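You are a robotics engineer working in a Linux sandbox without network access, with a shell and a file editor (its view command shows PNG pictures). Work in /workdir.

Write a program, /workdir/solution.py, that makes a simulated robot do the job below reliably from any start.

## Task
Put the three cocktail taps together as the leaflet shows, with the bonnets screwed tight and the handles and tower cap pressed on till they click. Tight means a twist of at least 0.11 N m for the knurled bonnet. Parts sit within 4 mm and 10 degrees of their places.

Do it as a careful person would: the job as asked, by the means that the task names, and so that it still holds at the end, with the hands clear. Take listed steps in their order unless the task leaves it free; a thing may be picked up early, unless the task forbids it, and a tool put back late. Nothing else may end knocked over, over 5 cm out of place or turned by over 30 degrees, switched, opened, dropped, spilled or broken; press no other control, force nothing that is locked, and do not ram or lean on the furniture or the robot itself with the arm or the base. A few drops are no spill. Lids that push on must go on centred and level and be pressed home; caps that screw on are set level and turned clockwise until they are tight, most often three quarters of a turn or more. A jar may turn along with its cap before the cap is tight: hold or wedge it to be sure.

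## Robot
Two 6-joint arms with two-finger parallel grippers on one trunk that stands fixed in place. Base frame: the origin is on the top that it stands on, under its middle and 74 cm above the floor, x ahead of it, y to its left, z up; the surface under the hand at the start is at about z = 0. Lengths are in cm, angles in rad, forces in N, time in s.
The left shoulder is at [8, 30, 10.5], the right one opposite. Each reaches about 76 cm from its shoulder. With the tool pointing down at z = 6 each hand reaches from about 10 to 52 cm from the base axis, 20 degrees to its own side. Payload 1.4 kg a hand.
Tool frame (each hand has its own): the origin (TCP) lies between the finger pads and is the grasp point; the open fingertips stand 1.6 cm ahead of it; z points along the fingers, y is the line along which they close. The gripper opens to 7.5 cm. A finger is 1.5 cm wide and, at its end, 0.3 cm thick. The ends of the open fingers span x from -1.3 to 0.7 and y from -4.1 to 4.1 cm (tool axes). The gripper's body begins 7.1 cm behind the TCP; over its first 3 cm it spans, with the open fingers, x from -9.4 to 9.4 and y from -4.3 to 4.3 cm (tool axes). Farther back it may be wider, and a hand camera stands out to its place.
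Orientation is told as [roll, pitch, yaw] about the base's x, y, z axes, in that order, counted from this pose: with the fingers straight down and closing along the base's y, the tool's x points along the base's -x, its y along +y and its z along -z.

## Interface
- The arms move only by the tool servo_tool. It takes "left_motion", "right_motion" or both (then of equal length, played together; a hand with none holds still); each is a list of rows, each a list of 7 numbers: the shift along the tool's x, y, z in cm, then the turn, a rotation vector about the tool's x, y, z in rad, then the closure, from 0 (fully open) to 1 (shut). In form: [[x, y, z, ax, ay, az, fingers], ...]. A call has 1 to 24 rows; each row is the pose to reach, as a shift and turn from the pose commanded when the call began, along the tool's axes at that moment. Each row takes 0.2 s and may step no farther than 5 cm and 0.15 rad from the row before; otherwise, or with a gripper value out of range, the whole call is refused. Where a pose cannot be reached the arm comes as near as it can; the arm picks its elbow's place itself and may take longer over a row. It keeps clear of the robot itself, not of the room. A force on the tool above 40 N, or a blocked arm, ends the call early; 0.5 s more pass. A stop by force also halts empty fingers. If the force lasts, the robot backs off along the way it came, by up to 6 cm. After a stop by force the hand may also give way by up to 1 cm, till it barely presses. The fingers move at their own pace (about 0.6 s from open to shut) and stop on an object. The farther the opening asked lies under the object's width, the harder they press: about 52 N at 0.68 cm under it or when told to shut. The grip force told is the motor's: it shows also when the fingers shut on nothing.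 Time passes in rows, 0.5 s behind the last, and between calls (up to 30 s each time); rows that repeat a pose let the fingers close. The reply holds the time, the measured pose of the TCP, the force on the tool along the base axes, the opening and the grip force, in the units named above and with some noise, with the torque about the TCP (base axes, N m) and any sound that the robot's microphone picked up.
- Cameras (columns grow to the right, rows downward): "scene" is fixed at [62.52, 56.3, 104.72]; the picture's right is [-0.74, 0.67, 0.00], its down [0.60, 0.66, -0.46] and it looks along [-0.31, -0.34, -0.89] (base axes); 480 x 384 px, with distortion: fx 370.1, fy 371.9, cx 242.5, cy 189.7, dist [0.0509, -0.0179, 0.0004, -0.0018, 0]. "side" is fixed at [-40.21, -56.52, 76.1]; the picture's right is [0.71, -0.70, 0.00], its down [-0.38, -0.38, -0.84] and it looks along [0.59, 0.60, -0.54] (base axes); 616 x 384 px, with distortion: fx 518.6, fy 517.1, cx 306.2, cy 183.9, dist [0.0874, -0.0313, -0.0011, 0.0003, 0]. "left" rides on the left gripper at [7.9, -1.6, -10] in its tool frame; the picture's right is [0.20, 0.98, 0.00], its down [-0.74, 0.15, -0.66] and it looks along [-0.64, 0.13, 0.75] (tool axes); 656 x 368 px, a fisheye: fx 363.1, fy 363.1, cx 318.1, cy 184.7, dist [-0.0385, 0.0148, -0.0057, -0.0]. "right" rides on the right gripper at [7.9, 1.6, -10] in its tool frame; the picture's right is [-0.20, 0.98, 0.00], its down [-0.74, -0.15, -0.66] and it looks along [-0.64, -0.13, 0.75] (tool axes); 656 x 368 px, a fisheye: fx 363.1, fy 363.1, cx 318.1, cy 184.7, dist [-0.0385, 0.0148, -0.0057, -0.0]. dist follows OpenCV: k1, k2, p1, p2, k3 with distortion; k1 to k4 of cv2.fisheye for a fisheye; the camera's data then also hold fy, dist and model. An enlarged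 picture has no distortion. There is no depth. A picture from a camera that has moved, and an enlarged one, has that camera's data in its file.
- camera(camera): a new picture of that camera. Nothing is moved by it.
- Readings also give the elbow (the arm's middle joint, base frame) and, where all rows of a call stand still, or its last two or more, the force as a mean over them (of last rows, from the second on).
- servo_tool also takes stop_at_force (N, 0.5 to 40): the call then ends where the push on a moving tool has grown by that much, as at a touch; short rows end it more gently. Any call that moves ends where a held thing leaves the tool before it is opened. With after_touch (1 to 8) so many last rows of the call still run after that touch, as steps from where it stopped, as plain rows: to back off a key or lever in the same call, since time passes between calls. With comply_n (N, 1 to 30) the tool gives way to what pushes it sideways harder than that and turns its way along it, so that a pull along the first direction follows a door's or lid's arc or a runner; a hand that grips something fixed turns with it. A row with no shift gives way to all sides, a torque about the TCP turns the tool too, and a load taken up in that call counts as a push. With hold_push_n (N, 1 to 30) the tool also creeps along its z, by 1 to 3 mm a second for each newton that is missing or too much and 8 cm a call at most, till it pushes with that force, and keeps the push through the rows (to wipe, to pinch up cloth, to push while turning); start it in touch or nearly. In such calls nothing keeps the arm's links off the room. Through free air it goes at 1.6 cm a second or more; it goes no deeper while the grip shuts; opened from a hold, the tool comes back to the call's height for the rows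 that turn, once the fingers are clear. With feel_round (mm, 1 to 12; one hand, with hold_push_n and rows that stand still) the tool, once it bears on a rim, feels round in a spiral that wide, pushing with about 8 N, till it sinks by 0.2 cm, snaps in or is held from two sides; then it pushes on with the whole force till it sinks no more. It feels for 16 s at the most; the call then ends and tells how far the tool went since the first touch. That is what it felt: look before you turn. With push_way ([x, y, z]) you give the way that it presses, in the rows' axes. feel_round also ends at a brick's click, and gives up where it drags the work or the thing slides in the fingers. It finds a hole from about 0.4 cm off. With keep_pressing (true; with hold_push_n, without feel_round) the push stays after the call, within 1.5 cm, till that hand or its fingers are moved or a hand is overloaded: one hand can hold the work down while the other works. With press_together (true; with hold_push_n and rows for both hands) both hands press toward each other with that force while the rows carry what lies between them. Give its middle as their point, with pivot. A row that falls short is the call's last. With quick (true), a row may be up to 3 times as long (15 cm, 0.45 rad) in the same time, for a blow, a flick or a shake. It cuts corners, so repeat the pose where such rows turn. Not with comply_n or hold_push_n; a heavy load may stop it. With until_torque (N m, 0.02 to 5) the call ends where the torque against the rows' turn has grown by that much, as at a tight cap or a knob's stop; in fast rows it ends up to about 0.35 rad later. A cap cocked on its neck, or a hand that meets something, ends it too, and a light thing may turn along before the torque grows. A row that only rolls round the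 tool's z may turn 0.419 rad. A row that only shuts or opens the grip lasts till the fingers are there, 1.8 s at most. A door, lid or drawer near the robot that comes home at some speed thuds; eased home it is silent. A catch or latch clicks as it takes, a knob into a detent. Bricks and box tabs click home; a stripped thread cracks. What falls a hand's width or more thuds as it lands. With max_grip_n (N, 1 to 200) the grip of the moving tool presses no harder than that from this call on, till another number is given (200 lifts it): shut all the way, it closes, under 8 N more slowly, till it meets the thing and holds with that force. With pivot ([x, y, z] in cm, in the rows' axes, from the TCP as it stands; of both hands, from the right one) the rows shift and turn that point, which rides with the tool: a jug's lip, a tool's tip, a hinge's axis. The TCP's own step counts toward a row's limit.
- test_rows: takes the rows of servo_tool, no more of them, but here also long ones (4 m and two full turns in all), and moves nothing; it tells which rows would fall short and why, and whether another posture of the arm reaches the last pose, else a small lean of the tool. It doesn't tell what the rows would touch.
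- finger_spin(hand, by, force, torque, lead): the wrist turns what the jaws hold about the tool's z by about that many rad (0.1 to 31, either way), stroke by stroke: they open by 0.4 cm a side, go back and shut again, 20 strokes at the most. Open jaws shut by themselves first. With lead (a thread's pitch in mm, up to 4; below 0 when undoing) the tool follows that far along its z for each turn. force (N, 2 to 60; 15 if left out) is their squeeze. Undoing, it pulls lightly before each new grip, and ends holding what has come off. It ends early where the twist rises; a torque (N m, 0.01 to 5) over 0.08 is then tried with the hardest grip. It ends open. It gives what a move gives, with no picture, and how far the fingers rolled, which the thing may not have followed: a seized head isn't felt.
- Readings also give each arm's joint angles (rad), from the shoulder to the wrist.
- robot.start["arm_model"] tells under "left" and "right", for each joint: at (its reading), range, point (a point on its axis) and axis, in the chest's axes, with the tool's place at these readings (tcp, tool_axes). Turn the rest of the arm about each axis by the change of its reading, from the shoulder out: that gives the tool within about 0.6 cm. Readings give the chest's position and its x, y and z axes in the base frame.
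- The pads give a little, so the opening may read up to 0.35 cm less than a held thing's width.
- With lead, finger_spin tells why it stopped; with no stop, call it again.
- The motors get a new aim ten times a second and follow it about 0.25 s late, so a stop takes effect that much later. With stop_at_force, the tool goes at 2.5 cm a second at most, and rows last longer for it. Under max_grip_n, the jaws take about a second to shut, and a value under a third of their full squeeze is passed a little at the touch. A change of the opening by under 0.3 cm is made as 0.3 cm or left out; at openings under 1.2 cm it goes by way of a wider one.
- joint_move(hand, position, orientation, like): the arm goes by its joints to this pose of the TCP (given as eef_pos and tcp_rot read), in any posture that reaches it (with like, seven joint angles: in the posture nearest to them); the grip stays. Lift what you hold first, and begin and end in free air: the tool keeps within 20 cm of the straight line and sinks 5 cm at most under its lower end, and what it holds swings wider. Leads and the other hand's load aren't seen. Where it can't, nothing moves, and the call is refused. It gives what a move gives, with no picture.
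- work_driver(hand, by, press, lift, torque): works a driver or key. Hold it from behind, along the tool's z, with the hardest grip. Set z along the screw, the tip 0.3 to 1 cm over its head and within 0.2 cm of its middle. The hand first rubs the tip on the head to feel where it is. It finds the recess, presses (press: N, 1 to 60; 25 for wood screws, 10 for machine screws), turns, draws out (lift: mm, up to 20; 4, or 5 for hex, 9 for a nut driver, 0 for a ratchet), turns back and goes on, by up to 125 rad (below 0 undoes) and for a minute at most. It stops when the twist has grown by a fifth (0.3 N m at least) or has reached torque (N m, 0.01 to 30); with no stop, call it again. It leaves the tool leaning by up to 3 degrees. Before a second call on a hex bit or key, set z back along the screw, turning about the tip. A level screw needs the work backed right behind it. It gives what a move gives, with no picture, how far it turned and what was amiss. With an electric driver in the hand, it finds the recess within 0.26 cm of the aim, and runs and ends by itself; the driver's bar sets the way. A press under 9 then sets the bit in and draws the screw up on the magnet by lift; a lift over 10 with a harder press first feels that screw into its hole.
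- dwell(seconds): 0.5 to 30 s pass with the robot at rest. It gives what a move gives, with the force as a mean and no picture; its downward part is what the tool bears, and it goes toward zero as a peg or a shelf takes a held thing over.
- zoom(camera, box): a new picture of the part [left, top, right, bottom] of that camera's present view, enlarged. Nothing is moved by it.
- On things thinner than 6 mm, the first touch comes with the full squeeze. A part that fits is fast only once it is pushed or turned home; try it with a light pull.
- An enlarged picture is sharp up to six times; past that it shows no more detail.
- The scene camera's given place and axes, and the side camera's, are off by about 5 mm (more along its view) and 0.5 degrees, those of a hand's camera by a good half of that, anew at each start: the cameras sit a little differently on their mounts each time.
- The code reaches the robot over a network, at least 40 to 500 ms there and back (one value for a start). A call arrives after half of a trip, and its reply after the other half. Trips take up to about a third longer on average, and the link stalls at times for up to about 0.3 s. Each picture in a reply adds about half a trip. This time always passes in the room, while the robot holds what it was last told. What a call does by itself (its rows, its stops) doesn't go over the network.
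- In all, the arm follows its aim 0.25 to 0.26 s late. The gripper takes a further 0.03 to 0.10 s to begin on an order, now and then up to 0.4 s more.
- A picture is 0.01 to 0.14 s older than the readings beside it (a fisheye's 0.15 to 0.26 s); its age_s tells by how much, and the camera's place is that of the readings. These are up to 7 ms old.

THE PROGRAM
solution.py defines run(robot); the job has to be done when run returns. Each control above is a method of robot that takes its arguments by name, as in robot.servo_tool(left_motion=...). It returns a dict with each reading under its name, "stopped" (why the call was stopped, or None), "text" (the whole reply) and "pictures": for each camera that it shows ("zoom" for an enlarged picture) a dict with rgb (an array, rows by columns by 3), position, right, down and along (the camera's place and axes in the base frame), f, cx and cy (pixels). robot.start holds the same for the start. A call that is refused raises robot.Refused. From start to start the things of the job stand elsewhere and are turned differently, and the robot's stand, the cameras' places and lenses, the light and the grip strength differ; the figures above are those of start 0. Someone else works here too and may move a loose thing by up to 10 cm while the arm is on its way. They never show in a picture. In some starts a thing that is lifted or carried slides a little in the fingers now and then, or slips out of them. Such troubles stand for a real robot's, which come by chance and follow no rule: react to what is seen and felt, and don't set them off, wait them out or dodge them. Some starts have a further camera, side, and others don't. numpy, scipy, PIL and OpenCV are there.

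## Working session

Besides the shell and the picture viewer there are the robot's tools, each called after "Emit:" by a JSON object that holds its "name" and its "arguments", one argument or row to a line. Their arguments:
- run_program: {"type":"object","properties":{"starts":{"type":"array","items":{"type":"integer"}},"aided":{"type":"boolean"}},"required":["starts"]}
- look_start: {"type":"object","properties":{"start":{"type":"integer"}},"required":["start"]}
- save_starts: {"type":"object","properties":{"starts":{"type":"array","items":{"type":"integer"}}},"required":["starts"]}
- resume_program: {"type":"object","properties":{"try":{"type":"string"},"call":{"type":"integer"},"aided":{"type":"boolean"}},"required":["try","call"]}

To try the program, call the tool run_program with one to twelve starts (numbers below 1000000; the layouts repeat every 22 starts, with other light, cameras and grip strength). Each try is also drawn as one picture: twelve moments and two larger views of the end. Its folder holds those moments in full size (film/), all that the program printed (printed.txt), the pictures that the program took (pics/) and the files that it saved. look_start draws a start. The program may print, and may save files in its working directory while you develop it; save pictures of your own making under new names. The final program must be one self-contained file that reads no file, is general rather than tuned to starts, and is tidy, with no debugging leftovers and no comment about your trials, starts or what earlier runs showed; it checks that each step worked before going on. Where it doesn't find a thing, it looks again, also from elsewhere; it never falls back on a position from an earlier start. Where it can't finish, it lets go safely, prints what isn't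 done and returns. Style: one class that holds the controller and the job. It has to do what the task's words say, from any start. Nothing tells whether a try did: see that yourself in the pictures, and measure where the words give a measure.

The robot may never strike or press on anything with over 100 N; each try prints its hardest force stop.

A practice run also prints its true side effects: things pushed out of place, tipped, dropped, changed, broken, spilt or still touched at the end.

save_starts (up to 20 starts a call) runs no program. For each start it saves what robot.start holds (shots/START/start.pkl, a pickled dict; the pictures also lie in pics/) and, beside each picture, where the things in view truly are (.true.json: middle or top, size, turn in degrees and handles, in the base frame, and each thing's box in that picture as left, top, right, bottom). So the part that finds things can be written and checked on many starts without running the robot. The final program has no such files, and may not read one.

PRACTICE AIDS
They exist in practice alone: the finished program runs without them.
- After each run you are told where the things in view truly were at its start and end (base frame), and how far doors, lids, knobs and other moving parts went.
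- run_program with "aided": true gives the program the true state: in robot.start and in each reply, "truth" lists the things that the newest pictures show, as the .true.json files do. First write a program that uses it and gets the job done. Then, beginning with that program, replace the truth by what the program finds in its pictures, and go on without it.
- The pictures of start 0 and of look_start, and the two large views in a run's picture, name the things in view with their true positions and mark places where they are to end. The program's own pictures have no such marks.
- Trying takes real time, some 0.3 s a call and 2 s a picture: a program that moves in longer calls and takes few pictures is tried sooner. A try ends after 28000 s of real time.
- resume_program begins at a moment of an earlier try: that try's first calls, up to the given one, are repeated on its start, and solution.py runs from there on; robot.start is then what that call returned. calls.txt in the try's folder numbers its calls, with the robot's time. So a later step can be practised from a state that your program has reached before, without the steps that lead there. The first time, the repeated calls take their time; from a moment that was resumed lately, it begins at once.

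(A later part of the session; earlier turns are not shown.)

```bash
cd /workdir; cat src/f_work.py src/g_job.py devrun.py
```

```text
    # ------------------------------------------------------------ planning

    def freedom(self, arm, poses, width, but, lifts):
        """Rates tool poses by the room about the arm, there and with the hand raised and drawn back."""
        q = self.joints_for(arm, np.array([shift(z=up) @ poses @ shift(z=-back) for up, back in lifts]))
        rating = np.full(len(poses), -9.0)
        ok = ((q > LIMITS[0] + 0.03) & (q < LIMITS[1] - 0.03)).all((0, 2))
        if ok.any():
            gap = self.clearance(arm, q[:, ok].reshape(-1, 6), width, but=but, finesse=12, alone=True)
            strain = np.square(2 * (q[0, ok] - LIMITS.mean(0)) / (LIMITS[1] - LIMITS[0])) @ [0.2, 0.2, 0.2, 0, 0.5, 0.4]
            gap = gap.reshape(len(lifts), -1).min(0)
            rating[ok] = np.where(gap > 0.3, 1 + np.minimum(gap, 2.5) - 0.5 * strain, gap - 0.3)
        return rating

    def best_pose(self, arm, thing, at, hold):
        """Of the tool poses that hold a thing at a pose in the same way, the best: (rating, pose)."""
        turns = TURNS.get(thing.kind, 1)
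        poses = at @ turn(2, np.arange(turns) * 2 * np.pi / turns) @ hold.pose
        rating = self.freedom(arm, poses, hold.opening, [thing], PARTS[thing.kind].lifts)
        return rating.max(), poses[rating.argmax()]

    @staticmethod
    def beside(thing, hold, place):
        """A hold shifted by as much as the thing is set down beside a place on the tower."""
        part = PARTS[thing.kind]
        if not part.aside or place[2, 3] < 0.3:
            return hold
        return Record(**{**vars(hold), "pose": shift(*(part.aside * hold.out + part.depth * Z)) @ hold.pose})

    def ratings(self, thing, at, setting=False):
        return np.array([[self.best_pose(arm, thing, at, self.beside(thing, hold, at) if setting else hold)[0]
                          for hold in PARTS[thing.kind].holds] for arm in self.arms])

    def stations(self, thing):
        """Free places where a thing can be set down to be taken anew."""
        others = [other for other in self.things if other is not thing]
        if thing.kind in BADGES:
            return [place for _, place in STEPS[3]
                    if all(other.lost or norm(other.pose[:3, 3] - place[:3, 3]) > 2 for other in self.things)]
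        if thing.kind not in LIKELY:
            return []
        spots = apply(self.stand, [(x, y, 0) for x in (22, 32, 42) for y in range(-48, 49, 12)]) * [1, 1, 0]
        places = [shift(*spot) @ turn(2, a * DEG) for spot in spots for a in ((0,) if TURNS[thing.kind] > 2 else (0, 90))]
        margin = np.vstack([HULLS[thing.kind] + 3 * way for way in (X, -X, Y, -Y, 0 * X)])
        return [place for place in places if (place[:2, 3] > TABLE[0] + 4).all()
                and not self.occupied(apply(place, margin), others).any()]

    def plan(self, thing, goal):
        """The arm, the hold and the place for a thing's next move: its goal, or else a station on the way."""
        holds = PARTS[thing.kind].holds

        def worth(take, put):
            least = np.minimum(take, put)
            return np.where(least > 0, least + 0.1 * np.maximum(take, put) - [hold.cost for hold in holds], -99)

        take, put = self.ratings(thing, thing.pose), self.ratings(thing, goal, True)
        options = [(worth(take, put).max(), worth(take, put), goal)]
        if options[0][0] < 1.5 and min(take.max(), put.max()) > 0:
            for place in self.stations(thing):
                there = self.ratings(thing, place)
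                options.append((min(worth(take, there).max(), worth(there, put).max()) - 1.2, worth(take, there), place))
        value, table, place = max(options, key=lambda option: option[0])
        i, j = np.unravel_index(table.argmax(), table.shape)
        return Record(value=value, thing=thing, arm=self.arms[i], hold=holds[j], place=place)

    # ------------------------------------------------------------ taking things

    def reach_for(self, arm, thing, pose, opening):
        """Brings the open hand near a pose at a thing and looks at it. Gives the pose as it then should be."""
        hold = inv(thing.pose) @ pose
        self.use(arm)
        self.open_to(arm, opening)
        arm.drift = np.eye(4)
        self.travel(arm, self.joints_for(arm, shift(z=2) @ pose @ shift(z=-3)))
        if thing.pose[2, 3] > 10 or self.occupied(thing.pose[None, :3, 3], self.things[:1])[0]:
            found = self.sight_on_tower(arm, thing, pose[:3, 3])
        else:
            seen = self.inspect(arm, thing, 1.5, pose[:3, 3] if PARTS[thing.kind].aside else None)
            found, thing.pose = seen.sure, seen.pose if seen.sure else thing.pose
        if not found:
            thing.lost = True
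            raise Setback("the %s is not where it was" % thing.kind)
        return thing.pose @ hold

    def fetch(self, arm, thing, hold):
        part = PARTS[thing.kind]
        pose = self.reach_for(arm, thing, self.best_pose(arm, thing, thing.pose, hold)[1], hold.opening)
        self.approach(arm, pose, (1.8, 0.6, 0), 0.08)
        thing.grip, thing.hold = inv(self.tool(arm)) @ thing.pose, hold
        self.grasp(arm, hold.width, part.squeeze)
        arm.held = thing
        stop = self.slide(arm, shift(z=part.lifts[1][0]) @ self.tool(arm), step=0.6)
        if stop:
            raise Setback("the %s did not come up: %s" % (thing.kind, stop))

    def approach(self, arm, pose, heights, tolerance):
        """Comes down on a pose in stages, each of which takes out what the joints' friction left over."""
        for height in heights:
            self.slide(arm, shift(z=height) @ pose, step=0.6)
        for _ in range(3):
            off = self.tool(arm)[:3, 3] - pose[:3, 3] - Z * heights[-1]
            if norm(off * [1, 1, 0.6]) < tolerance or norm(off) > 0.5:
                return
            self.slide(arm, shift(z=heights[-1]) @ pose)

    def grasp(self, arm, width, squeeze):
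        arm.squeeze = 0.0
        self.play(arm, [arm.read] * 3, max_grip_n=squeeze)
        if not self.holds_width(arm, width):
            raise Setback("the fingers closed on %.1f cm, not on %.1f cm" % (self.reply[arm.name + "_width"], width))

    def holds_width(self, arm, width):
        return -0.45 < self.reply[arm.name + "_width"] - width < 0.25

    # ------------------------------------------------------------ placing things

    def measure_grip(self, arm):
        """Finds from a picture how the thing lies in the hand."""
        thing, tool = arm.held, self.tool(arm)
        lo, hi = BOUNDS[thing.kind]
        pose, long = self.pose_of(thing), PARTS[thing.kind].aside
        view = self.look(arm, apply(pose, (lo + hi) / 2), norm(hi - lo) / 2, [thing])
        pivot = inv(thing.grip) @ shift(z=1)
        poses = [pose @ pivot @ turn(0, a * DEG) @ inv(pivot) for a in ((-6, -3, 0, 3, 6) if long else (0,))]
        seen = track(SHAPES[thing.kind], poses, view, 0.4, [0.2, 0.1, 0.2, 0.03, 0.04, 0.02], pivot)
        if seen.match < 0.3:
            raise Setback("the %s does not show in the hand" % thing.kind)
        thing.grip = inv(tool) @ seen.pose

    def sight_place(self, arm, point):
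        """Takes out the arm's error near a point of the tower, from how its camera shows the tower there."""
        view = self.look(arm, point, 10 if point[2] > 10 else 16, self.things[:1])
        seen = track(SHAPES["tower"], [np.eye(4)], view, 0.8, [0.5] * 3 + [0.015] * 3, shift(*point))
        if seen.match < 0.55:
            raise Setback("the tower does not show as it should")
        arm.drift = inv(seen.pose) @ arm.drift

    def sight_on_tower(self, arm, thing, point):
        """Finds just how a thing sits on the tower. Gives whether it is about where it should be."""
        self.sight_place(arm, point)
        lo, hi = BOUNDS[thing.kind]
        middle, long = shift(*(lo + hi) / 2), PARTS[thing.kind].aside
        view = self.look(arm, point if long else (thing.pose @ middle)[:3, 3], norm(hi - lo) / 2 + 1, [thing])
        poses = [shift(z=z) @ thing.pose for z in ((0,) if long else (-0.5, 0, 0.5, 1))]
        spread = [0.4, 0.4, 0.5, 0.06, 0.06, 0.03] if long else [0.08, 0.08, 0.5, 0.03, 0.03, 0.01]
        seen = track(SHAPES[thing.kind], poses, view, 0.8 if long else 0.15, spread, middle, level=True)
        if seen.match < PROOF[thing.kind][0] - 0.1:
            return False
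        thing.pose = seen.pose
        return True

    def put(self, arm, place):
        """Carries the held thing to a place, sets it there and lets go."""
        thing = arm.held
        part = PARTS[thing.kind]
        on_table = place[2, 3] < 0.3
        depth = 0 if on_table or part.aside else part.depth
        hold = Record(**{**vars(thing.hold), "pose": inv(thing.grip)})
        rating, pose = self.best_pose(arm, thing, place, self.beside(thing, hold, place))
        if rating < -0.2:
            raise Setback("the %s lies in the hand so that it cannot be put down" % thing.kind)
        place = pose @ thing.grip
        self.use(arm)
        self.travel(arm, self.joints_for(arm, shift(z=depth + 1.5) @ pose))
        self.measure_grip(arm)
        if not on_table:
            self.slide(arm, shift(z=depth + 0.8) @ place @ inv(thing.grip), step=0.4)
            self.sight_place(arm, pose[:3, 3] if part.aside else place[:3, 3] + Z * depth)
        pose = place @ inv(thing.grip)
        self.approach(arm, pose, (depth + 0.5, depth + 0.25), 0.06)
        self.slide(arm, shift(z=-0.3 if depth else -0.1) @ pose, step=0.25, stop_at_force=8)
        if depth and self.height_over(arm, pose) > 0.35 + 0.5 * part.click:
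            self.press(arm, 10, feel_round=3)
            if self.height_over(arm, pose) > 0.35 + 0.5 * part.click:
                raise Setback("the %s does not go in" % thing.kind)
        clicked = part.click and not on_table and self.press_home(arm)
        self.release(arm, place)
        return clicked

    def height_over(self, arm, pose):
        return self.tool(arm)[2, 3] - pose[2, 3]

    def press(self, arm, force, **options):
        """Pushes straight down with a force."""
        return self.play(arm, [arm.read] * 4, hold_push_n=force, push_way=[*map(float, -self.tool(arm)[2, :3])],
                         **options)

    def press_home(self, arm):
        """Presses harder and harder till a click is heard."""
        start, self.sounds = self.tool(arm), []
        for force in (12, 18, 24, 30):
            if not any("snap" in sound or "click" in sound for sound in self.sounds):
                self.press(arm, force)
        self.slide(arm, start)
        return any("snap" in sound or "click" in sound for sound in self.sounds)

    def release(self, arm, pose):
        thing, arm.held = arm.held, None
        thing.pose = pose
        self.open_to(arm, thing.hold.opening)
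        self.withdraw(arm)

    def withdraw(self, arm):
        self.slide(arm, shift(z=2) @ self.tool(arm) @ shift(z=-3))

    # ------------------------------------------------------------ pushing the tray and the grate home

    def nudge(self, thing, goal):
        """Pushes or pulls a thing by a wall toward its goal, with one finger. Gives whether that was needed."""
        goal = max((goal, goal @ turn(2, np.pi)), key=lambda M: M[:3, 0] @ thing.pose[:3, 0])
        options = []
        for hold, half, way in product(PARTS[thing.kind].holds, turn(2, [0, np.pi]), (-1, 1)):
            out, spot = half[:3, :3] @ hold.out, (half @ hold.pose @ shift(z=1.5))[:3, 3]
            need = way * (apply(goal, spot) - apply(thing.pose, spot)) @ goal[:3, :3] @ out
            beyond = 4.2 + hold.width / 2 if way < 0 else 3.75 - hold.width / 2
            if need > 0.15:
                options.append((need, way * goal[:3, :3] @ out, hold.cost,
                                shift(*(out * beyond + 0.55 * Z)) @ half @ hold.pose))
        if not options:
            return False
        need, way, cost, holds = (np.array(v) for v in zip(*options))
        begin, end = thing.pose @ holds, thing.pose @ holds
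        begin[:, :3, 3] -= 0.6 * way
        end[:, :3, 3] += need[:, None] * way
        free = np.array([np.minimum(self.freedom(arm, begin, 7.5, [thing], [(0, 0), (2.5, 0), (2, 3)]),
                                    self.freedom(arm, end, 7.5, [thing], [(0, 0), (2, 3)])) for arm in self.arms])
        value = np.where(free > 0, free - cost + 4 * need / need.max(), -99)
        if value.max() < -9:
            raise Setback("no finger gets at the %s to push it" % thing.kind)
        i, j = np.unravel_index(value.argmax(), value.shape)
        arm, spot = self.arms[i], (holds[j] @ shift(z=1.5))[:3, 3]
        begin = self.reach_for(arm, thing, begin[j], 7.5)
        need = (apply(goal, spot) - apply(thing.pose, spot)) @ way[j]
        self.approach(arm, begin, (2.0, 0), 0.15)
        self.slide(arm, shift(*(way[j] * (0.6 + need))) @ begin, step=0.3, stop_at_force=12)
        self.slide(arm, shift(*(-0.3 * way[j])) @ self.tool(arm))
        self.withdraw(arm)
        thing.pose = goal
        if not self.sight_on_tower(arm, thing, self.tool(arm)[:3, 3] * [1, 1, 0] + 4 * way[j] + 2 * Z):
            raise Setback("the %s does not show in its place" % thing.kind)
        return True

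    # ------------------------------------------------------------ screwing

    def choose_stroke(self, thing):
        """The arm, the hold and the tool poses, 5 degrees apart, of a long clockwise stroke on a thing."""
        options = []
        for arm, hold in product(self.arms, PARTS[thing.kind].holds):
            poses = shift(*thing.pose[:3, 3]) @ turn(2, -np.arange(-36, 72) * 5 * DEG) @ hold.pose
            free = self.freedom(arm, poses, hold.opening, [thing], [(0, 0), (-0.5, 0), (2, 3)]) > 1.6
            ends = np.flatnonzero(np.diff(np.r_[False, free, False])).reshape(-1, 2)
            options += [(min(b - a, 23) - 10 * hold.cost + (b - a) / 10, arm, hold, poses[a:b])
                        for a, b in ends if b - a > 5]
        if not options:
            raise Setback("no arm can turn the %s" % thing.kind)
        _, arm, hold, poses = max(options, key=lambda option: option[0])
        spare = max(len(poses) - 23, 0) // 2
        return arm, hold, poses[spare:spare + 23]

    def follow(self, arm, poses, **options):
        """Moves the tool through poses in the world."""
        return self.play(arm, list(chain(self.joints_for(arm, poses))[6]), **options)

    def screw(self, thing, goal):
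        """Turns a bonnet down, stroke by stroke, till it is tight. The light grip slips before the thread can strip."""
        thing.pose = goal
        arm, hold, poses = self.choose_stroke(thing)
        self.reach_for(arm, thing, poses[0], hold.opening)
        self.approach(arm, poses[0], (1.5, 0), 0.1)
        turned = 0
        while turned < 5 * 360:
            self.grasp(arm, hold.width, 25)
            stop = self.follow(arm, poses[[*range(1, len(poses)), -1]], hold_push_n=3, until_torque=0.15,
                               push_way=[*map(float, -self.tool(arm)[2, :3])])
            reached = norm(untwist(inv(poses) @ self.tool(arm))[:, 3:], axis=1).argmin()
            turned += 5 * reached
            if stop:
                axis = shift(*goal[:3, 3])
                self.follow(arm, axis @ turn(2, -np.array([3, 6, 9, 12, 12]) * DEG) @ inv(axis) @ self.tool(arm))
            self.open_to(arm, hold.opening)
            if stop:
                break
            poses = shift(z=-0.15 * 5 * reached / 360) @ poses
            self.follow(arm, poses[[*range(reached - 1, -1, -1), 0, 0]])
            self.approach(arm, poses[0], (0,), 0.1)
        self.withdraw(arm)
        thing.pose = shift(z=-0.5) @ goal
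        if not stop or not self.sight_on_tower(arm, thing, goal[:3, 3] + 2 * Z) or thing.pose[2, 3] > goal[2, 3] - 0.25:
            raise Setback("the bonnet did not go down tight")

    # ------------------------------------------------------------ the job

    def next_move(self, kind, goal):
        """The best move of any loose thing of a kind toward a goal."""
        moves = [self.plan(thing, goal) for thing in self.things if thing.kind == kind and not thing.done and not thing.lost]
        return max(moves, key=lambda move: move.value, default=Record(value=-99))

    def best_order(self, step):
        """The order of a step's parts in which they are least in each other's way."""
        options = []
        for order in permutations(step):
            before, values = [dict(vars(thing)) for thing in self.things], []
            for kind, goal in order:
                move = self.next_move(kind, goal)
                values.append(move.value)
                if move.value > -9:
                    move.thing.pose, move.thing.done = goal, True
            for thing, state in zip(self.things, before):
                vars(thing).update(state)
            options.append((min(values) + 0.2 * sum(values), order))
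            if min(values) > 2:
                break
        return max(options, key=lambda option: option[0])[1]

    def mount(self, kind, goal):
        """Brings a thing of a kind to its goal and makes it fast there."""
        for _ in range(4):
            move = self.next_move(kind, goal)
            if move.value < -9:
                raise Setback("no arm can carry the %s to its place" % kind)
            self.fetch(move.arm, move.thing, move.hold)
            clicked = self.put(move.arm, move.place)
            if move.place is goal:
                break
        thing, part = move.thing, PARTS[kind]
        if not self.sight_on_tower(move.arm, thing, (thing.pose @ thing.hold.pose)[:3, 3] if part.aside else goal[:3, 3] + 2 * Z):
            raise Setback("the %s does not show in its place" % kind)
        if part.aside:
            for _ in range(6):
                if not self.nudge(thing, goal):
                    break
        if kind == "bonnet":
            self.screw(thing, goal)
        if part.click and not clicked:
            raise Setback("the %s did not click" % kind)
        thing.done = True

    def get_ready(self):
        for arm in self.arms:
            q, goal = self.joints(arm), self.parking(arm)
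            self.swing(arm, [q, np.r_[q[0], goal[1:]], goal])
        self.find_tower()
        self.survey()

import pickle,time,traceback
np.set_printoptions(suppress=True,precision=2,linewidth=200)
class Proxy:
    def __init__(s,r): s.r=r; s.start=r.start; s.Refused=r.Refused; s.log=[]; s.n=0
    def __getattr__(s,name):
        def f(**kw):
            r=getattr(s.r,name)(**kw); s.n+=1
            s.log.append((s.n,name,kw,{k:v for k,v in r.items() if k!='pictures'})); return r
        return f
_fit=fit; FITS=[]
def fit(s,M,views,spread,widths=(6,3,1.5,.8),pivot=np.eye(4)):
    r=_fit(s,M,views,spread,widths,pivot)
    FITS.append(dict(n=getattr(views[0],'n',None),s=s,M0=M,M=r.pose,match=r.match,count=r.count,C=views[0].pose.copy(),screens=views[0].screens,who=sys._getframe(1).f_code.co_name)); return r
_track=track
def track(s,poses,view,*a,**k):
    n=len(FITS); r=_track(s,poses,view,*a,**k); del FITS[n:]; who=sys._getframe(1).f_code.co_name
    FITS.append(dict(n=getattr(view,'n',None),s=s,M0=poses[len(poses)//2],M=r.pose,match=r.match,count=r.count,C=view.pose.copy(),screens=view.screens,who=who))
    M0=poses[len(poses)//2]@a[2]; M=r.pose@a[2]
    if DEV and who!='inspect': DEV[0].say(who,'match',r.match,r.count,'moved mm',((M[:3,3]-M0[:3,3])*10).round(1),'deg',(untwist(M@inv(M0))[3:]/DEG).round(1))
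    return r
import sys
DEV=[]; STATE=None
class Dev(TapAssembly):
    def __init__(s,robot):
        s.px=Proxy(robot); s.out=open('log.txt','w'); s.snaps=[]; s.t0=time.time()
        if STATE:
            import glob
            f=glob.glob('/workdir/runs/%03d_*/state_%d.pkl'%STATE)[0]
            vars(s).update(pickle.load(open(f,'rb'))); [setattr(a,'name',a.hand) for a in s.arms if hasattr(a,'hand')]; s.robot=s.px; s.px.n=STATE[1]; s.call('dwell',seconds=.5)
        else: super().__init__(s.px)
    def truth(s,name):
        T=[t for t in next(e[3]['truth'] for e in s.px.log[::-1] if e[3].get('truth')) if name in t['name']]
        return [(s.stand@shift(*t['centre'][:2],t['foot_top_z'][0])@turn(2,(t['yaw']+90)*DEG),t) for t in T]
    def call(s,name,**kw):
        r=super().call(name,**kw)
        if name!='zoom':
            x=[l for l in r['text'].split('\n') if not l.startswith(('left_','right_','chest','t:')) and 'joints allow' not in l]
            if x: s.say('   >',{k:v for k,v in kw.items() if 'motion' not in k and k!='push_way'},x)
        return r
    def off(s,arm,pose,tag=''):
        T=s.tool(arm); s.say(tag,'off mm',((T[:3,3]-pose[:3,3])*10).round(1),'deg',(untwist(T@inv(pose))[3:]/DEG).round(1),'F',s.reply[arm.name+'_wrist_force'],'T',s.reply[arm.name+'_ft_torque'],'w',s.reply[arm.name+'_width'],s.reply[arm.name+'_gripper_force'])
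    def approach(s,arm,pose,heights,tolerance):
        super().approach(arm,pose,heights,tolerance)
        if len(heights)>1: s.off(arm,shift(z=heights[-1])@pose,'approach')
    def say(s,*a):
        print(f"[{s.px.n} {s.reply['t']:.0f}s]",*[np.round(x,2) if isinstance(x,(float,np.floating)) else x for x in a],file=s.out); s.out.flush()
    def snap(s,arm,point,half):
        v=super().snap(arm,point,half); v.n=s.px.n
        s.snaps.append(dict(n=v.n,hand=arm.name,joints=v.joints,told=v.told,eye=arm.eye,flaws=arm.flaws,stand=s.stand,held=arm.held and (arm.held.kind,arm.held.grip))); return v
    def zoom(s,*a):
        v=super().zoom(*a); v.n=s.px.n; return v
    def inspect(s,camera,thing,reach,aim=None):
        r=super().inspect(camera,thing,reach,aim); s.say('INSPECT',thing.kind,camera.name,'sure' if r.sure else 'no','match',r.match,'paint',r.paint,'share',r.share,'n',r.count,'at',r.pose[:3,3],heading(r.pose)/DEG); return r
    def tr(s,thing):
        T=next((e[3]['truth'] for e in s.px.log[::-1] if e[3].get('truth')),[]); p=apply(inv(s.stand)@s.pose_of(thing),BOUNDS[thing.kind].mean(0))
        T=[t for t in T if NAMES[next(k for k in NAMES if k in t['name'])]==thing.kind]
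        if T: t=min(T,key=lambda t:norm(t['centre']-p)); return 'true',t['centre'],t['foot_top_z'],t['yaw'],t['tilt']
        return ('?',)
    def fetch(s,arm,thing,hold):
        s.say('fetch',thing.kind,arm.name,'tilt',np.arccos(-hold.pose[2,2])/DEG,'w',hold.width,hold.out); super().fetch(arm,thing,hold); s.off(arm,s.tool(arm),'lifted')
    def measure_grip(s,arm):
        super().measure_grip(arm); s.say('   held',*s.tr(arm.held))
    def release(s,arm,pose):
        t=arm.held; s.off(arm,pose@inv(t.grip),'release'); s.say('   ',*s.tr(t)); super().release(arm,pose)
    def press(s,arm,force,**o):
        s.say('   before press',s.tool(arm)[:3,3],*s.tr(arm.held)); r=super().press(arm,force,**o); s.say('   after',s.tool(arm)[:3,3],s.reply[arm.name+'_wrist_force'],*s.tr(arm.held)); return r
    def sight_on_tower(s,arm,thing,point):
        r=super().sight_on_tower(arm,thing,point); s.say('SEEN',thing.kind,r,thing.pose[:3,3],(untwist(thing.pose)[3:]/DEG).round(1),'tilt',np.arccos(thing.pose[2,2])/DEG,*s.tr(thing)); return r
    def follow(s,arm,poses,**o):
        r=super().follow(arm,poses,**o)
        if arm.squeeze is not None: s.say('   stroke',len(poses),s.reply[arm.name+'_ft_torque'],*s.tr(Record(kind='bonnet',pose=shift(*s.tool(arm)[:3,3]))))
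        return r
    def scan(s,view,kind,count):
        r=super().scan(view,kind,count); s.say('scan',view.n,view.camera.name,kind,len(r)); return r
    def learn(s,arm,view,seen,truly,doubt):
        super().learn(arm,view,seen,truly,doubt); s.say('learn',arm.name,seen.match,untwist(inv(truly)@seen.pose)*np.r_[1,1,1,[1/DEG]*3])
    def dump(s):
        arms=[{k:v for k,v in vars(a).items() if k!='lens'} for a in s.arms]
        pickle.dump(dict(log=s.px.log,fits=FITS,snaps=s.snaps,arms=arms,stand=s.stand,things=s.things),open('log.pkl','wb'))
    def checkpoint(s,tag):
        st={k:v for k,v in vars(s).items() if k not in('robot','px','out','snaps','t0','reply')}
        pickle.dump(st,open(f'state_{s.px.n}.pkl','wb')); s.say('checkpoint',tag,round(time.time()-s.t0))
def run(robot):
    d=Dev(robot); DEV.append(d)
    try: experiment(d)
    except Exception: d.say(traceback.format_exc()); print(traceback.format_exc()[-600:])
    d.dump(); print('calls',d.px.n,'real',round(time.time()-d.t0))
NAMES={'drip tray':'tray','drip grate':'grate','negroni':'red','spritz':'orange','mojito':'green','lever':'lever','bush':'bush','bonnet':'bonnet','handle':'handle','cap':'cap'}
def tower_truth(d,zmin=15):
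    T=next(e[3]['truth'] for e in d.px.log[::-1] if e[3].get('truth'))
    d.say('TRUTH',[(t['name'].split()[-1],t['centre'],t['foot_top_z'],t['yaw'],t['tilt']) for t in T if t['centre'][2]>zmin])
def pick_of(d,kind,i=0): return [t for t in d.things if t.kind==kind and t.pose[2,3]<10][i]
def carry(d,thing,goal):
    arm,hold=d.choose_grip(thing,goal); d.say(thing.kind,arm.name,np.arccos(-hold[2,2])/DEG)
    d.fetch(arm,thing,hold); d.off(arm,d.tool(arm),'lifted'); d.checkpoint('held')
    pose=d.hover(arm,goal); d.checkpoint('over'); return arm,pose
```

Emit:
{"name": "run_program", "arguments": {
  "starts": [6,0],
  "aided": true
}}

```text
start 6: the program ran to its end; ended at 108 s after 82 calls; force stops 0; side effects: taps tray is still touched; picture: runs/022_start6/film.png
truly, at the start (base frame, cm): drip tray middle [22.4, 43.2, 1.1], turned -107.0 degrees; drip grate middle [37.2, 42.0, 1.6], turned -97.0 degrees; negroni badge middle [40.6, -21.6, 4.7], turned -99.0 degrees; valve lever middle [36.5, -13.9, 2.8], turned -99.0 degrees; nylon bush middle [29.1, -11.8, 0.5], turned -92.0 degrees; spritz badge middle [39.5, -28.5, 4.7], turned -99.0 degrees; valve lever middle [35.4, -20.8, 2.8], turned -99.0 degrees; nylon bush middle [12.0, -11.4, 0.5], turned -74.0 degrees; mojito badge middle [41.7, -14.7, 4.7], turned -99.0 degrees; valve lever middle [34.4, -27.7, 2.8], turned -99.0 degrees; nylon bush middle [24.8, -26.9, 0.5], turned -80.0 degrees; tower cap middle [48.1, 35.6, 1.5], turned -78.0 degrees; knurled bonnet middle [15.3, -6.5, 1.1], turned -101.0 degrees; tap handle middle [46.8, -15.5, 5.5], turned -99.0 degrees; knurled bonnet middle [17.1, -24.2, 1.1], turned -96.0 degrees; tap handle middle [45.7, -22.4, 5.5],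 turned -99.0 degrees
truly, at the end (base frame, cm): drip tray middle [22.5, 43.2, 3.4], turned -107.0 degrees; drip grate middle [37.2, 42.0, 1.6], turned -97.0 degrees; negroni badge middle [40.6, -21.6, 4.7], turned -99.0 degrees; valve lever middle [36.5, -13.9, 2.8], turned -99.0 degrees; nylon bush middle [29.1, -11.8, 0.5], turned -92.0 degrees; spritz badge middle [39.5, -28.5, 4.7], turned -99.0 degrees; valve lever middle [35.4, -20.8, 2.8], turned -99.0 degrees; nylon bush middle [12.0, -11.4, 0.5], turned -74.0 degrees; mojito badge middle [41.7, -14.7, 4.7], turned -99.0 degrees; valve lever middle [34.4, -27.7, 2.8], turned -99.0 degrees; nylon bush middle [24.8, -26.9, 0.5], turned -80.0 degrees; tower cap middle [48.1, 35.6, 1.5], turned -78.0 degrees; knurled bonnet middle [15.3, -6.5, 1.1], turned -101.0 degrees; tap handle middle [46.8, -15.5, 5.5], turned -99.0 degrees; knurled bonnet middle [17.1, -24.2, 1.1], turned -96.0 degrees; tap handle middle [45.7, -22.4, 5.5], turned -99.0 degrees
Traceback (most recent call last):
  File "solution.py", line 1545, in run
    try: experiment(d)
         ~~~~~~~~~~^^^
  File "solution.py", line 1563, in experiment
    d.say('STEP',kind,goal[:3,3]); d.mount(kind,goal); d.checkpoint('done '+kind)
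                                   ~~~~~~~^^^^^^^^^^^
  File "solution.py", line 1437, in mount
    clicked = self.put(move.arm, move.place)
  File "solution.py", line 1276, in put
    raise Setback("the %s lies in the hand so that it cannot be put down" % thing.kind)
<run_path>.Setback: the tray lies in the hand so that it cannot be put down

calls 82 real 116

start 0: the program ran to its end; ended at 289 s after 164 calls; force stops 0; side effects: taps grate is still touched; picture: runs/022_start0/film.png
truly, at the start (base frame, cm): drip tray middle [20.8, 38.8, 1.1], turned -96.0 degrees; drip grate middle [36.8, 38.4, 1.6], turned -93.0 degrees; negroni badge middle [45.1, -16.4, 4.7], turned -86.0 degrees; valve lever middle [39.4, -9.7, 2.8], turned -86.0 degrees; nylon bush middle [10.6, 6.1, 0.5], turned -78.0 degrees; spritz badge middle [45.5, -23.3, 4.7], turned -86.0 degrees; valve lever middle [39.9, -16.7, 2.8], turned -86.0 degrees; nylon bush middle [11.7, -4.3, 0.5], turned -94.0 degrees; mojito badge middle [44.6, -9.4, 4.7], turned -86.0 degrees; valve lever middle [40.4, -23.7, 2.8], turned -86.0 degrees; nylon bush middle [13.5, -18.1, 0.5], turned -116.0 degrees; tower cap middle [47.0, 30.5, 1.5], turned -90.0 degrees; knurled bonnet middle [30.3, -15.0, 1.1], turned -70.0 degrees; tap handle middle [49.8, -9.0, 5.5], turned -86.0 degrees; knurled bonnet middle [15.4, -22.5, 1.1], turned -93.0 degrees; tap handle middle [50.3, -16.0, 5.5], turned -86.0 degrees
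truly, at the end (base frame, cm): drip tray middle [27.3, 10.5, 1.7], turned 90.0 degrees; drip grate middle [36.1, 38.3, 4.0], turned -92.0 degrees; negroni badge middle [45.1, -16.4, 4.7], turned -86.0 degrees; valve lever middle [39.4, -9.7, 2.8], turned -86.0 degrees; nylon bush middle [10.6, 6.1, 0.5], turned -78.0 degrees; spritz badge middle [45.5, -23.3, 4.7], turned -86.0 degrees; valve lever middle [39.9, -16.7, 2.8], turned -86.0 degrees; nylon bush middle [11.7, -4.3, 0.5], turned -94.0 degrees; mojito badge middle [44.6, -9.4, 4.7], turned -86.0 degrees; valve lever middle [40.4, -23.7, 2.8], turned -86.0 degrees; nylon bush middle [13.5, -18.1, 0.5], turned -116.0 degrees; tower cap middle [47.0, 30.5, 1.5], turned -90.0 degrees; knurled bonnet middle [30.3, -15.0, 1.1], turned -70.0 degrees; tap handle middle [49.8, -9.0, 5.5], turned -86.0 degrees; knurled bonnet middle [15.4, -22.5, 1.1], turned -93.0 degrees; tap handle middle [50.3, -16.0, 5.5], turned -86.0 degrees
Traceback (most recent call last):
  File "solution.py", line 1545, in run
    try: experiment(d)
         ~~~~~~~~~~^^^
  File "solution.py", line 1563, in experiment
    d.say('STEP',kind,goal[:3,3]); d.mount(kind,goal); d.checkpoint('done '+kind)
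                                   ~~~~~~~^^^^^^^^^^^
  File "solution.py", line 1437, in mount
    clicked = self.put(move.arm, move.place)
  File "solution.py", line 1276, in put
    raise Setback("the %s lies in the hand so that it cannot be put down" % thing.kind)
<run_path>.Setback: the grate lies in the hand so that it cannot be put down

calls 164 real 276
```

```bash
cd /workdir; grep -v "INSPECT\|scan " runs/022_start6/log.txt | tail -30 | cut -c1-260; echo ======; grep -v "INSPECT\|scan " runs/022_start0/log.txt | tail -70 | cut -c1-260
```

```text
[50 32s] learn left 0.77 [ 0.63 -1.12 -0.07  0.01 -0.04  0.25]
[52 37s] learn left 0.78 [-0.05 -0.31  0.06 -0.83  0.21  0.27]
[54 42s] learn left 0.8 [ 0.03  0.04 -0.1   0.06  0.57 -0.05]
[57 51s] learn left 0.77 [ 0.04 -0.11  0.01 -0.45  0.07 -0.3 ]
[63 64s] learn right 0.76 [ 0.41 -1.24  0.07  1.47  3.87 -2.59]
[65 70s] learn right 0.83 [-0.07  0.36  0.15  0.91 -0.54 -0.55]
[68 79s] learn right 0.81 [ 0.12 -0.23 -0.06  0.24  0.01 -0.27]
[71 87s] learn right 0.8 [-0.23  0.07  0.17  0.62  0.22  0.06]
[71 87s] checkpoint ready 98
[71 87s] STEP tray [-12.1   0.    0.6]
[71 87s] fetch tray left tilt 10.0 w 0.15 [1. 0. 0.]
[80 104s] approach off mm [-0.4  0.1  0.7] deg [-0.1  0.1 -0.2] F [-1.3, 0.2, 14.1] T [0.01, 0.19, 0.05] w 2.4 0.1
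[82 108s] lifted off mm [0. 0. 0.] deg [ 0.  0. -0.] F [-0.5, 0.7, -2.6] T [0.03, -0.08, 0.02] w 0.27 51.2
[82 108s] Traceback (most recent call last):
  File "solution.py", line 1545, in run
    try: experiment(d)
         ~~~~~~~~~~^^^
  File "solution.py", line 1563, in experiment
    d.say('STEP',kind,goal[:3,3]); d.mount(kind,goal); d.checkpoint('done '+kind)
                                   ~~~~~~~^^^^^^^^^^^
  File "solution.py", line 1437, in mount
    clicked = self.put(move.arm, move.place)
  File "solution.py", line 1276, in put
    raise Setback("the %s lies in the hand so that it cannot be put down" % thing.kind)
<run_path>.Setback: the tray lies in the hand so that it cannot be put down

======
[67 102s] lifted off mm [0. 0. 0.] deg [-0. -0. -0.] F [-0.3, 0.9, -4.0] T [0.02, -0.04, 0.01] w 0.28 52.0
[71 121s] measure_grip match 0.76 206 moved mm [ 1.7  3.3 -3.7] deg [ 1.2 -0.3  0.9]
[71 121s]    held true [23.2, 10.6, 3.9] [2.7, 5.1] 90.0 1
[73 123s] sight_place match 0.84 143 moved mm [ 1.  -2.   0.3] deg [-0.1 -0.2 -0.1]
[78 129s] approach off mm [ 0.8 -0.2 -0.6] deg [-0.1 -0.   0. ] F [-0.4, 0.8, -2.1] T [0.03, 0.08, -0.02] w 0.28 52.0
[79 131s] release off mm [-1.1 -0.1  0. ] deg [ 0.1 -0.  -0.3] F [-0.3, 1.3, -1.9] T [-0.02, 0.08, -0.03] w 0.28 52.2
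[79 131s]     true [23.3, 10.2, 2.7] [1.3, 4.0] 89.0 1
[82 134s] sight_place match 0.85 147 moved mm [ 0.6  1.4 -0.4] deg [-0.1  0.   0.1]
[83 134s] sight_on_tower match 0.83 231 moved mm [-2.6 -1.1  1.2] deg [ 0.2  1.1 -0.5]
[83 134s] SEEN tray True [-16.08  -0.1    1.37] [  1.7  -0.3 179.5] tilt 1.07 true [23.3, 10.1, 2.4] [1.3, 3.5] 89.0 0
[87 148s] sight_place match 0.84 104 moved mm [ 0.7 -0.4  0.8] deg [ 0.6  0.3 -0.1]
[88 148s] sight_on_tower match 0.81 179 moved mm [-0.7 -4.8  0.8] deg [-0.2  0.8 -1.1]
[88 148s] SEEN tray True [-16.16  -0.59   1.45] [  2.9   0.1 178.3] tilt 1.84 true [23.3, 10.1, 2.4] [1.3, 3.5] 89.0 0
[90 153s] approach off mm [ 0.3 -0.2  0.8] deg [ 0.1 -0.1 -0. ] F [-0.2, 0.5, 0.3] T [-0.01, -0.05, 0.02] w 7.5 0.1
[94 160s] sight_place match 0.75 286 moved mm [-0.5  0.   0.5] deg [ 0.  -0.5 -0. ]
[95 160s] sight_on_tower match 0.81 234 moved mm [-2.8 -0.8  6.1] deg [-0.2  0.9 -0.4]
[95 160s] SEEN tray True [-12.4   -0.08   1.21] [  1.4   0.2 179.6] tilt 0.9 true [26.8, 10.3, 2.4] [1.3, 3.5] 90.0 0
[100 176s] sight_place match 0.85 174 moved mm [ 0.8  0.2 -0.7] deg [-0.  -0.2 -0.3]
[101 176s] sight_on_tower match 0.84 179 moved mm [-2.9  2.8  1.8] deg [-1.  -0.8  0.1]
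[101 176s] SEEN tray True [-12.67   0.17   1.38] [  0.2   1.8 179.7] tilt 1.15 true [26.8, 10.3, 2.4] [1.3, 3.5] 90.0 0
[103 181s] approach off mm [-0.  -0.5  0.2] deg [ 0.2 -0.  -0. ] F [0.2, -0.3, 1.0] T [-0.01, 0.03, -0.06] w 7.45 0.1
[107 186s] sight_place match 0.82 306 moved mm [ 0.3 -0.   0.5] deg [-0.3  0.1  0.2]
[108 186s] sight_on_tower match 0.83 211 moved mm [ 1.1 -3.8  1.3] deg [-2.3 -0.5  0. ]
[108 186s] SEEN tray True [-11.98  -0.43   0.73] [   0.8   -3.5 -179.9] tilt 2.31 true [27.2, 10.3, 2.1] [0.6, 3.5] 90.0 2
[110 193s] sight_place match 0.83 107 moved mm [ 2.3 -1.4  1.3] deg [ 0.3 -0.   0.1]
[111 193s] sight_on_tower match 0.84 95 moved mm [-2.6  0.9 -1.9] deg [-1.4 -1.8  0.4]
[111 193s] SEEN tray True [-12.2   -0.37   0.54] [   3.6   -5.8 -179.4] tilt 4.35 true [27.2, 10.3, 2.1] [0.6, 3.5] 90.0 2
[113 198s] approach off mm [0.3 1.1 0.6] deg [ 0.1 -0.3  0. ] F [0.4, -0.1, 0.8] T [-0.05, 0.07, -0.07] w 7.45 0.1
[117 203s] sight_place match 0.82 128 moved mm [-2.5 -0.5  0.4] deg [-0.3  0.3 -0.1]
[118 203s] sight_on_tower match 0.8 121 moved mm [ 0.5 -2.1  0.6] deg [-2.3 -1.8 -0.2]
[118 203s] SEEN tray True [-12.01  -0.25   0.66] [ -2.8   3.5 179.7] tilt 2.9 true [27.2, 10.3, 2.1] [0.6, 3.5] 90.0 2
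[121 211s] sight_place match 0.82 226 moved mm [ 0.9  0.9 -1.1] deg [ 0.2 -0.4  0.3]
[122 211s] sight_on_tower match 0.79 146 moved mm [-1.  -0.1  3.8] deg [0.5 2.2 0.1]
[122 211s] SEEN tray True [-12.15  -0.25   1.04] [  0.6   2.7 179.9] tilt 1.75 true [27.2, 10.3, 2.1] [0.6, 3.5] 90.0 2
[124 216s] approach off mm [ 0.6 -0.6  1. ] deg [-0.   0.1  0. ] F [0.0, 0.0, 0.8] T [0.02, -0.04, 0.04] w 7.45 0.1
[128 220s] sight_place match 0.78 290 moved mm [-1.9 -1.4  0.5] deg [-0.1  0.  -0.3]
[129 220s] sight_on_tower match 0.77 203 moved mm [ 1.2 -0.2  0.6] deg [-0.   0.2 -0.5]
[129 220s] SEEN tray True [-11.98  -0.02   0.66] [  0.3   0.  179.5] tilt 0.2 true [27.3, 10.5, 1.7] [0.6, 2.8] 90.0 0
[132 230s] sight_place match 0.83 159 moved mm [-0.3 -1.5  1.4] deg [0.1 0.3 0.4]
[133 230s] sight_on_tower match 0.83 152 moved mm [-2.4  0.   2.5] deg [0.1 2.9 0.3]
[133 230s] SEEN tray True [-12.28  -0.02   0.92] [  4.8  -0.1 179.7] tilt 3.08 true [27.3, 10.5, 1.7] [0.6, 2.8] 90.0 0
[135 234s] approach off mm [-0.4  1.2  1. ] deg [-0.2  0.   0.3] F [0.1, -1.6, 1.1] T [0.02, 0.07, 0.01] w 7.45 0.0
[139 239s] sight_place match 0.85 132 moved mm [-0.6 -0.6  1.9] deg [0.  0.2 0. ]
[140 239s] sight_on_tower match 0.82 121 moved mm [-7.1  0.1 -2.8] deg [3.8 1.6 0.2]
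[140 239s] SEEN tray True [-12.84   0.09   0.33] [  -2.5    6.  -179.7] tilt 4.12 true [27.3, 10.5, 1.7] [0.6, 2.8] 90.0 0
[144 255s] sight_place match 0.76 150 moved mm [ 0.7 -0.1 -0.2] deg [-0.1 -0.  -0.2]
[145 255s] sight_on_tower match 0.82 119 moved mm [-5.1  0.3 -4.9] deg [-4.1 -2.8 -0.2]
[145 255s] SEEN tray True [-13.3    0.03  -0.17] [   1.9   -0.5 -179.9] tilt 1.27 true [27.3, 10.5, 1.7] [0.6, 2.8] 90.0 0
[147 260s] approach off mm [-0.  -0.7  0.4] deg [-0.3 -0.1 -0.1] F [0.0, 0.3, 0.6] T [0.01, 0.0, 0.01] w 7.45 0.0
[151 266s] sight_place match 0.83 274 moved mm [-0.1 -0.6  0.4] deg [-0.1 -0.2 -0.3]
[152 266s] sight_on_tower match 0.82 142 moved mm [ 3.1 -7.  -4.3] deg [-0.1 -2.5  0.3]
[152 266s] SEEN tray True [-11.74  -0.7    0.17] [   4.    -0.2 -179.7] tilt 2.53 true [27.3, 10.5, 1.7] [0.6, 2.8] 90.0 0
[152 266s] checkpoint done tray 257
[152 266s] STEP grate [-12.1    0.     0.75]
[152 266s] fetch grate left tilt 40.0 w 1.0 [0. 1. 0.]
[162 286s] approach off mm [3.8 0.3 1.2] deg [ 0.1 -0.4 -0. ] F [-1.0, -0.5, 4.1] T [0.05, -0.06, -0.02] w 3.17 0.0
[164 289s] lifted off mm [0. 0. 0.] deg [0. 0. 0.] F [-0.3, 0.2, -2.9] T [-0.08, -0.03, 0.04] w 1.03 51.8
[164 289s] Traceback (most recent call last):
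  File "solution.py", line 1545, in run
    try: experiment(d)
         ~~~~~~~~~~^^^
  File "solution.py", line 1563, in experiment
    d.say('STEP',kind,goal[:3,3]); d.mount(kind,goal); d.checkpoint('done '+kind)
                                   ~~~~~~~^^^^^^^^^^^
  File "solution.py", line 1437, in mount
    clicked = self.put(move.arm, move.place)
  File "solution.py", line 1276, in put
    raise Setback("the %s lies in the hand so that it cannot be put down" % thing.kind)
<run_path>.Setback: the grate lies in the hand so that it cannot be put down
```

```bash
cd /workdir; cat show.py; python3 show.py r022_start0 c3 w520 71 83 88 95 101 108 111 129 133
```

```text
import sys
from dev import *
def pics(run):
    L=pickle.load(open(run+'/log.pkl','rb')); zs=[e[0] for e in L['log'] if e[1]=='zoom']
    fs=sorted(glob.glob(run+'/pics/*_zoom.png'))[-len(zs):]
    return L,dict(zip(zs,fs))
def load(f):
    j=json.load(open(f[:-4]+'.json')); j['rgb']=cv2.imread(f)[:,:,::-1]; v=make_view(j); return v
if __name__=='__main__':
    a=sys.argv[1:]; run=lastrun()
    if a and a[0].startswith('r'): run=glob.glob('/workdir/runs/%03d*'%int(a[0][1:]))[0] if '_' not in a[0] else '/workdir/runs/'+a[0][1:]; a=a[1:]
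    cols=3; w=520; raw=False
    while a and a[0][0] in 'cwx':
        if a[0][0]=='c': cols=int(a[0][1:])
        elif a[0][0]=='w': w=int(a[0][1:])
        else: raw=True
        a=a[1:]
    L,P=pics(run); ims=[]; want=[]
    for x in a:
        if '-' in x: lo,hi=map(int,x.split('-')); want+=[n for n in P if lo<=n<=hi]
        else: want.append(int(x))
    for n in (want or P):
        v=load(P[n]); k=w/max(v.size); im=cv2.resize((255*(cv2.imread(P[n])/255)**.75).astype(np.uint8),None,fx=k,fy=k,interpolation=cv2.INTER_AREA if k<1 else cv2.INTER_CUBIC); t=str(n)
        for F in L['fits']:
            if F['n']==n and not raw:
                v.pose=F['C']; v.screens=F['screens']; draw(F['s'],F['M'],v,im,k,spacing=7/k,col=(0,255,0) if F['match']>.6 else (0,0,255)); t+=' %s %.2f'%(F['who'][:7],F['match'])
        cv2.putText(im,t[:60],(4,16),0,.5,(0,255,255),1); ims.append(im)
    tile(ims,'/workdir/view/a.png',cols)
```

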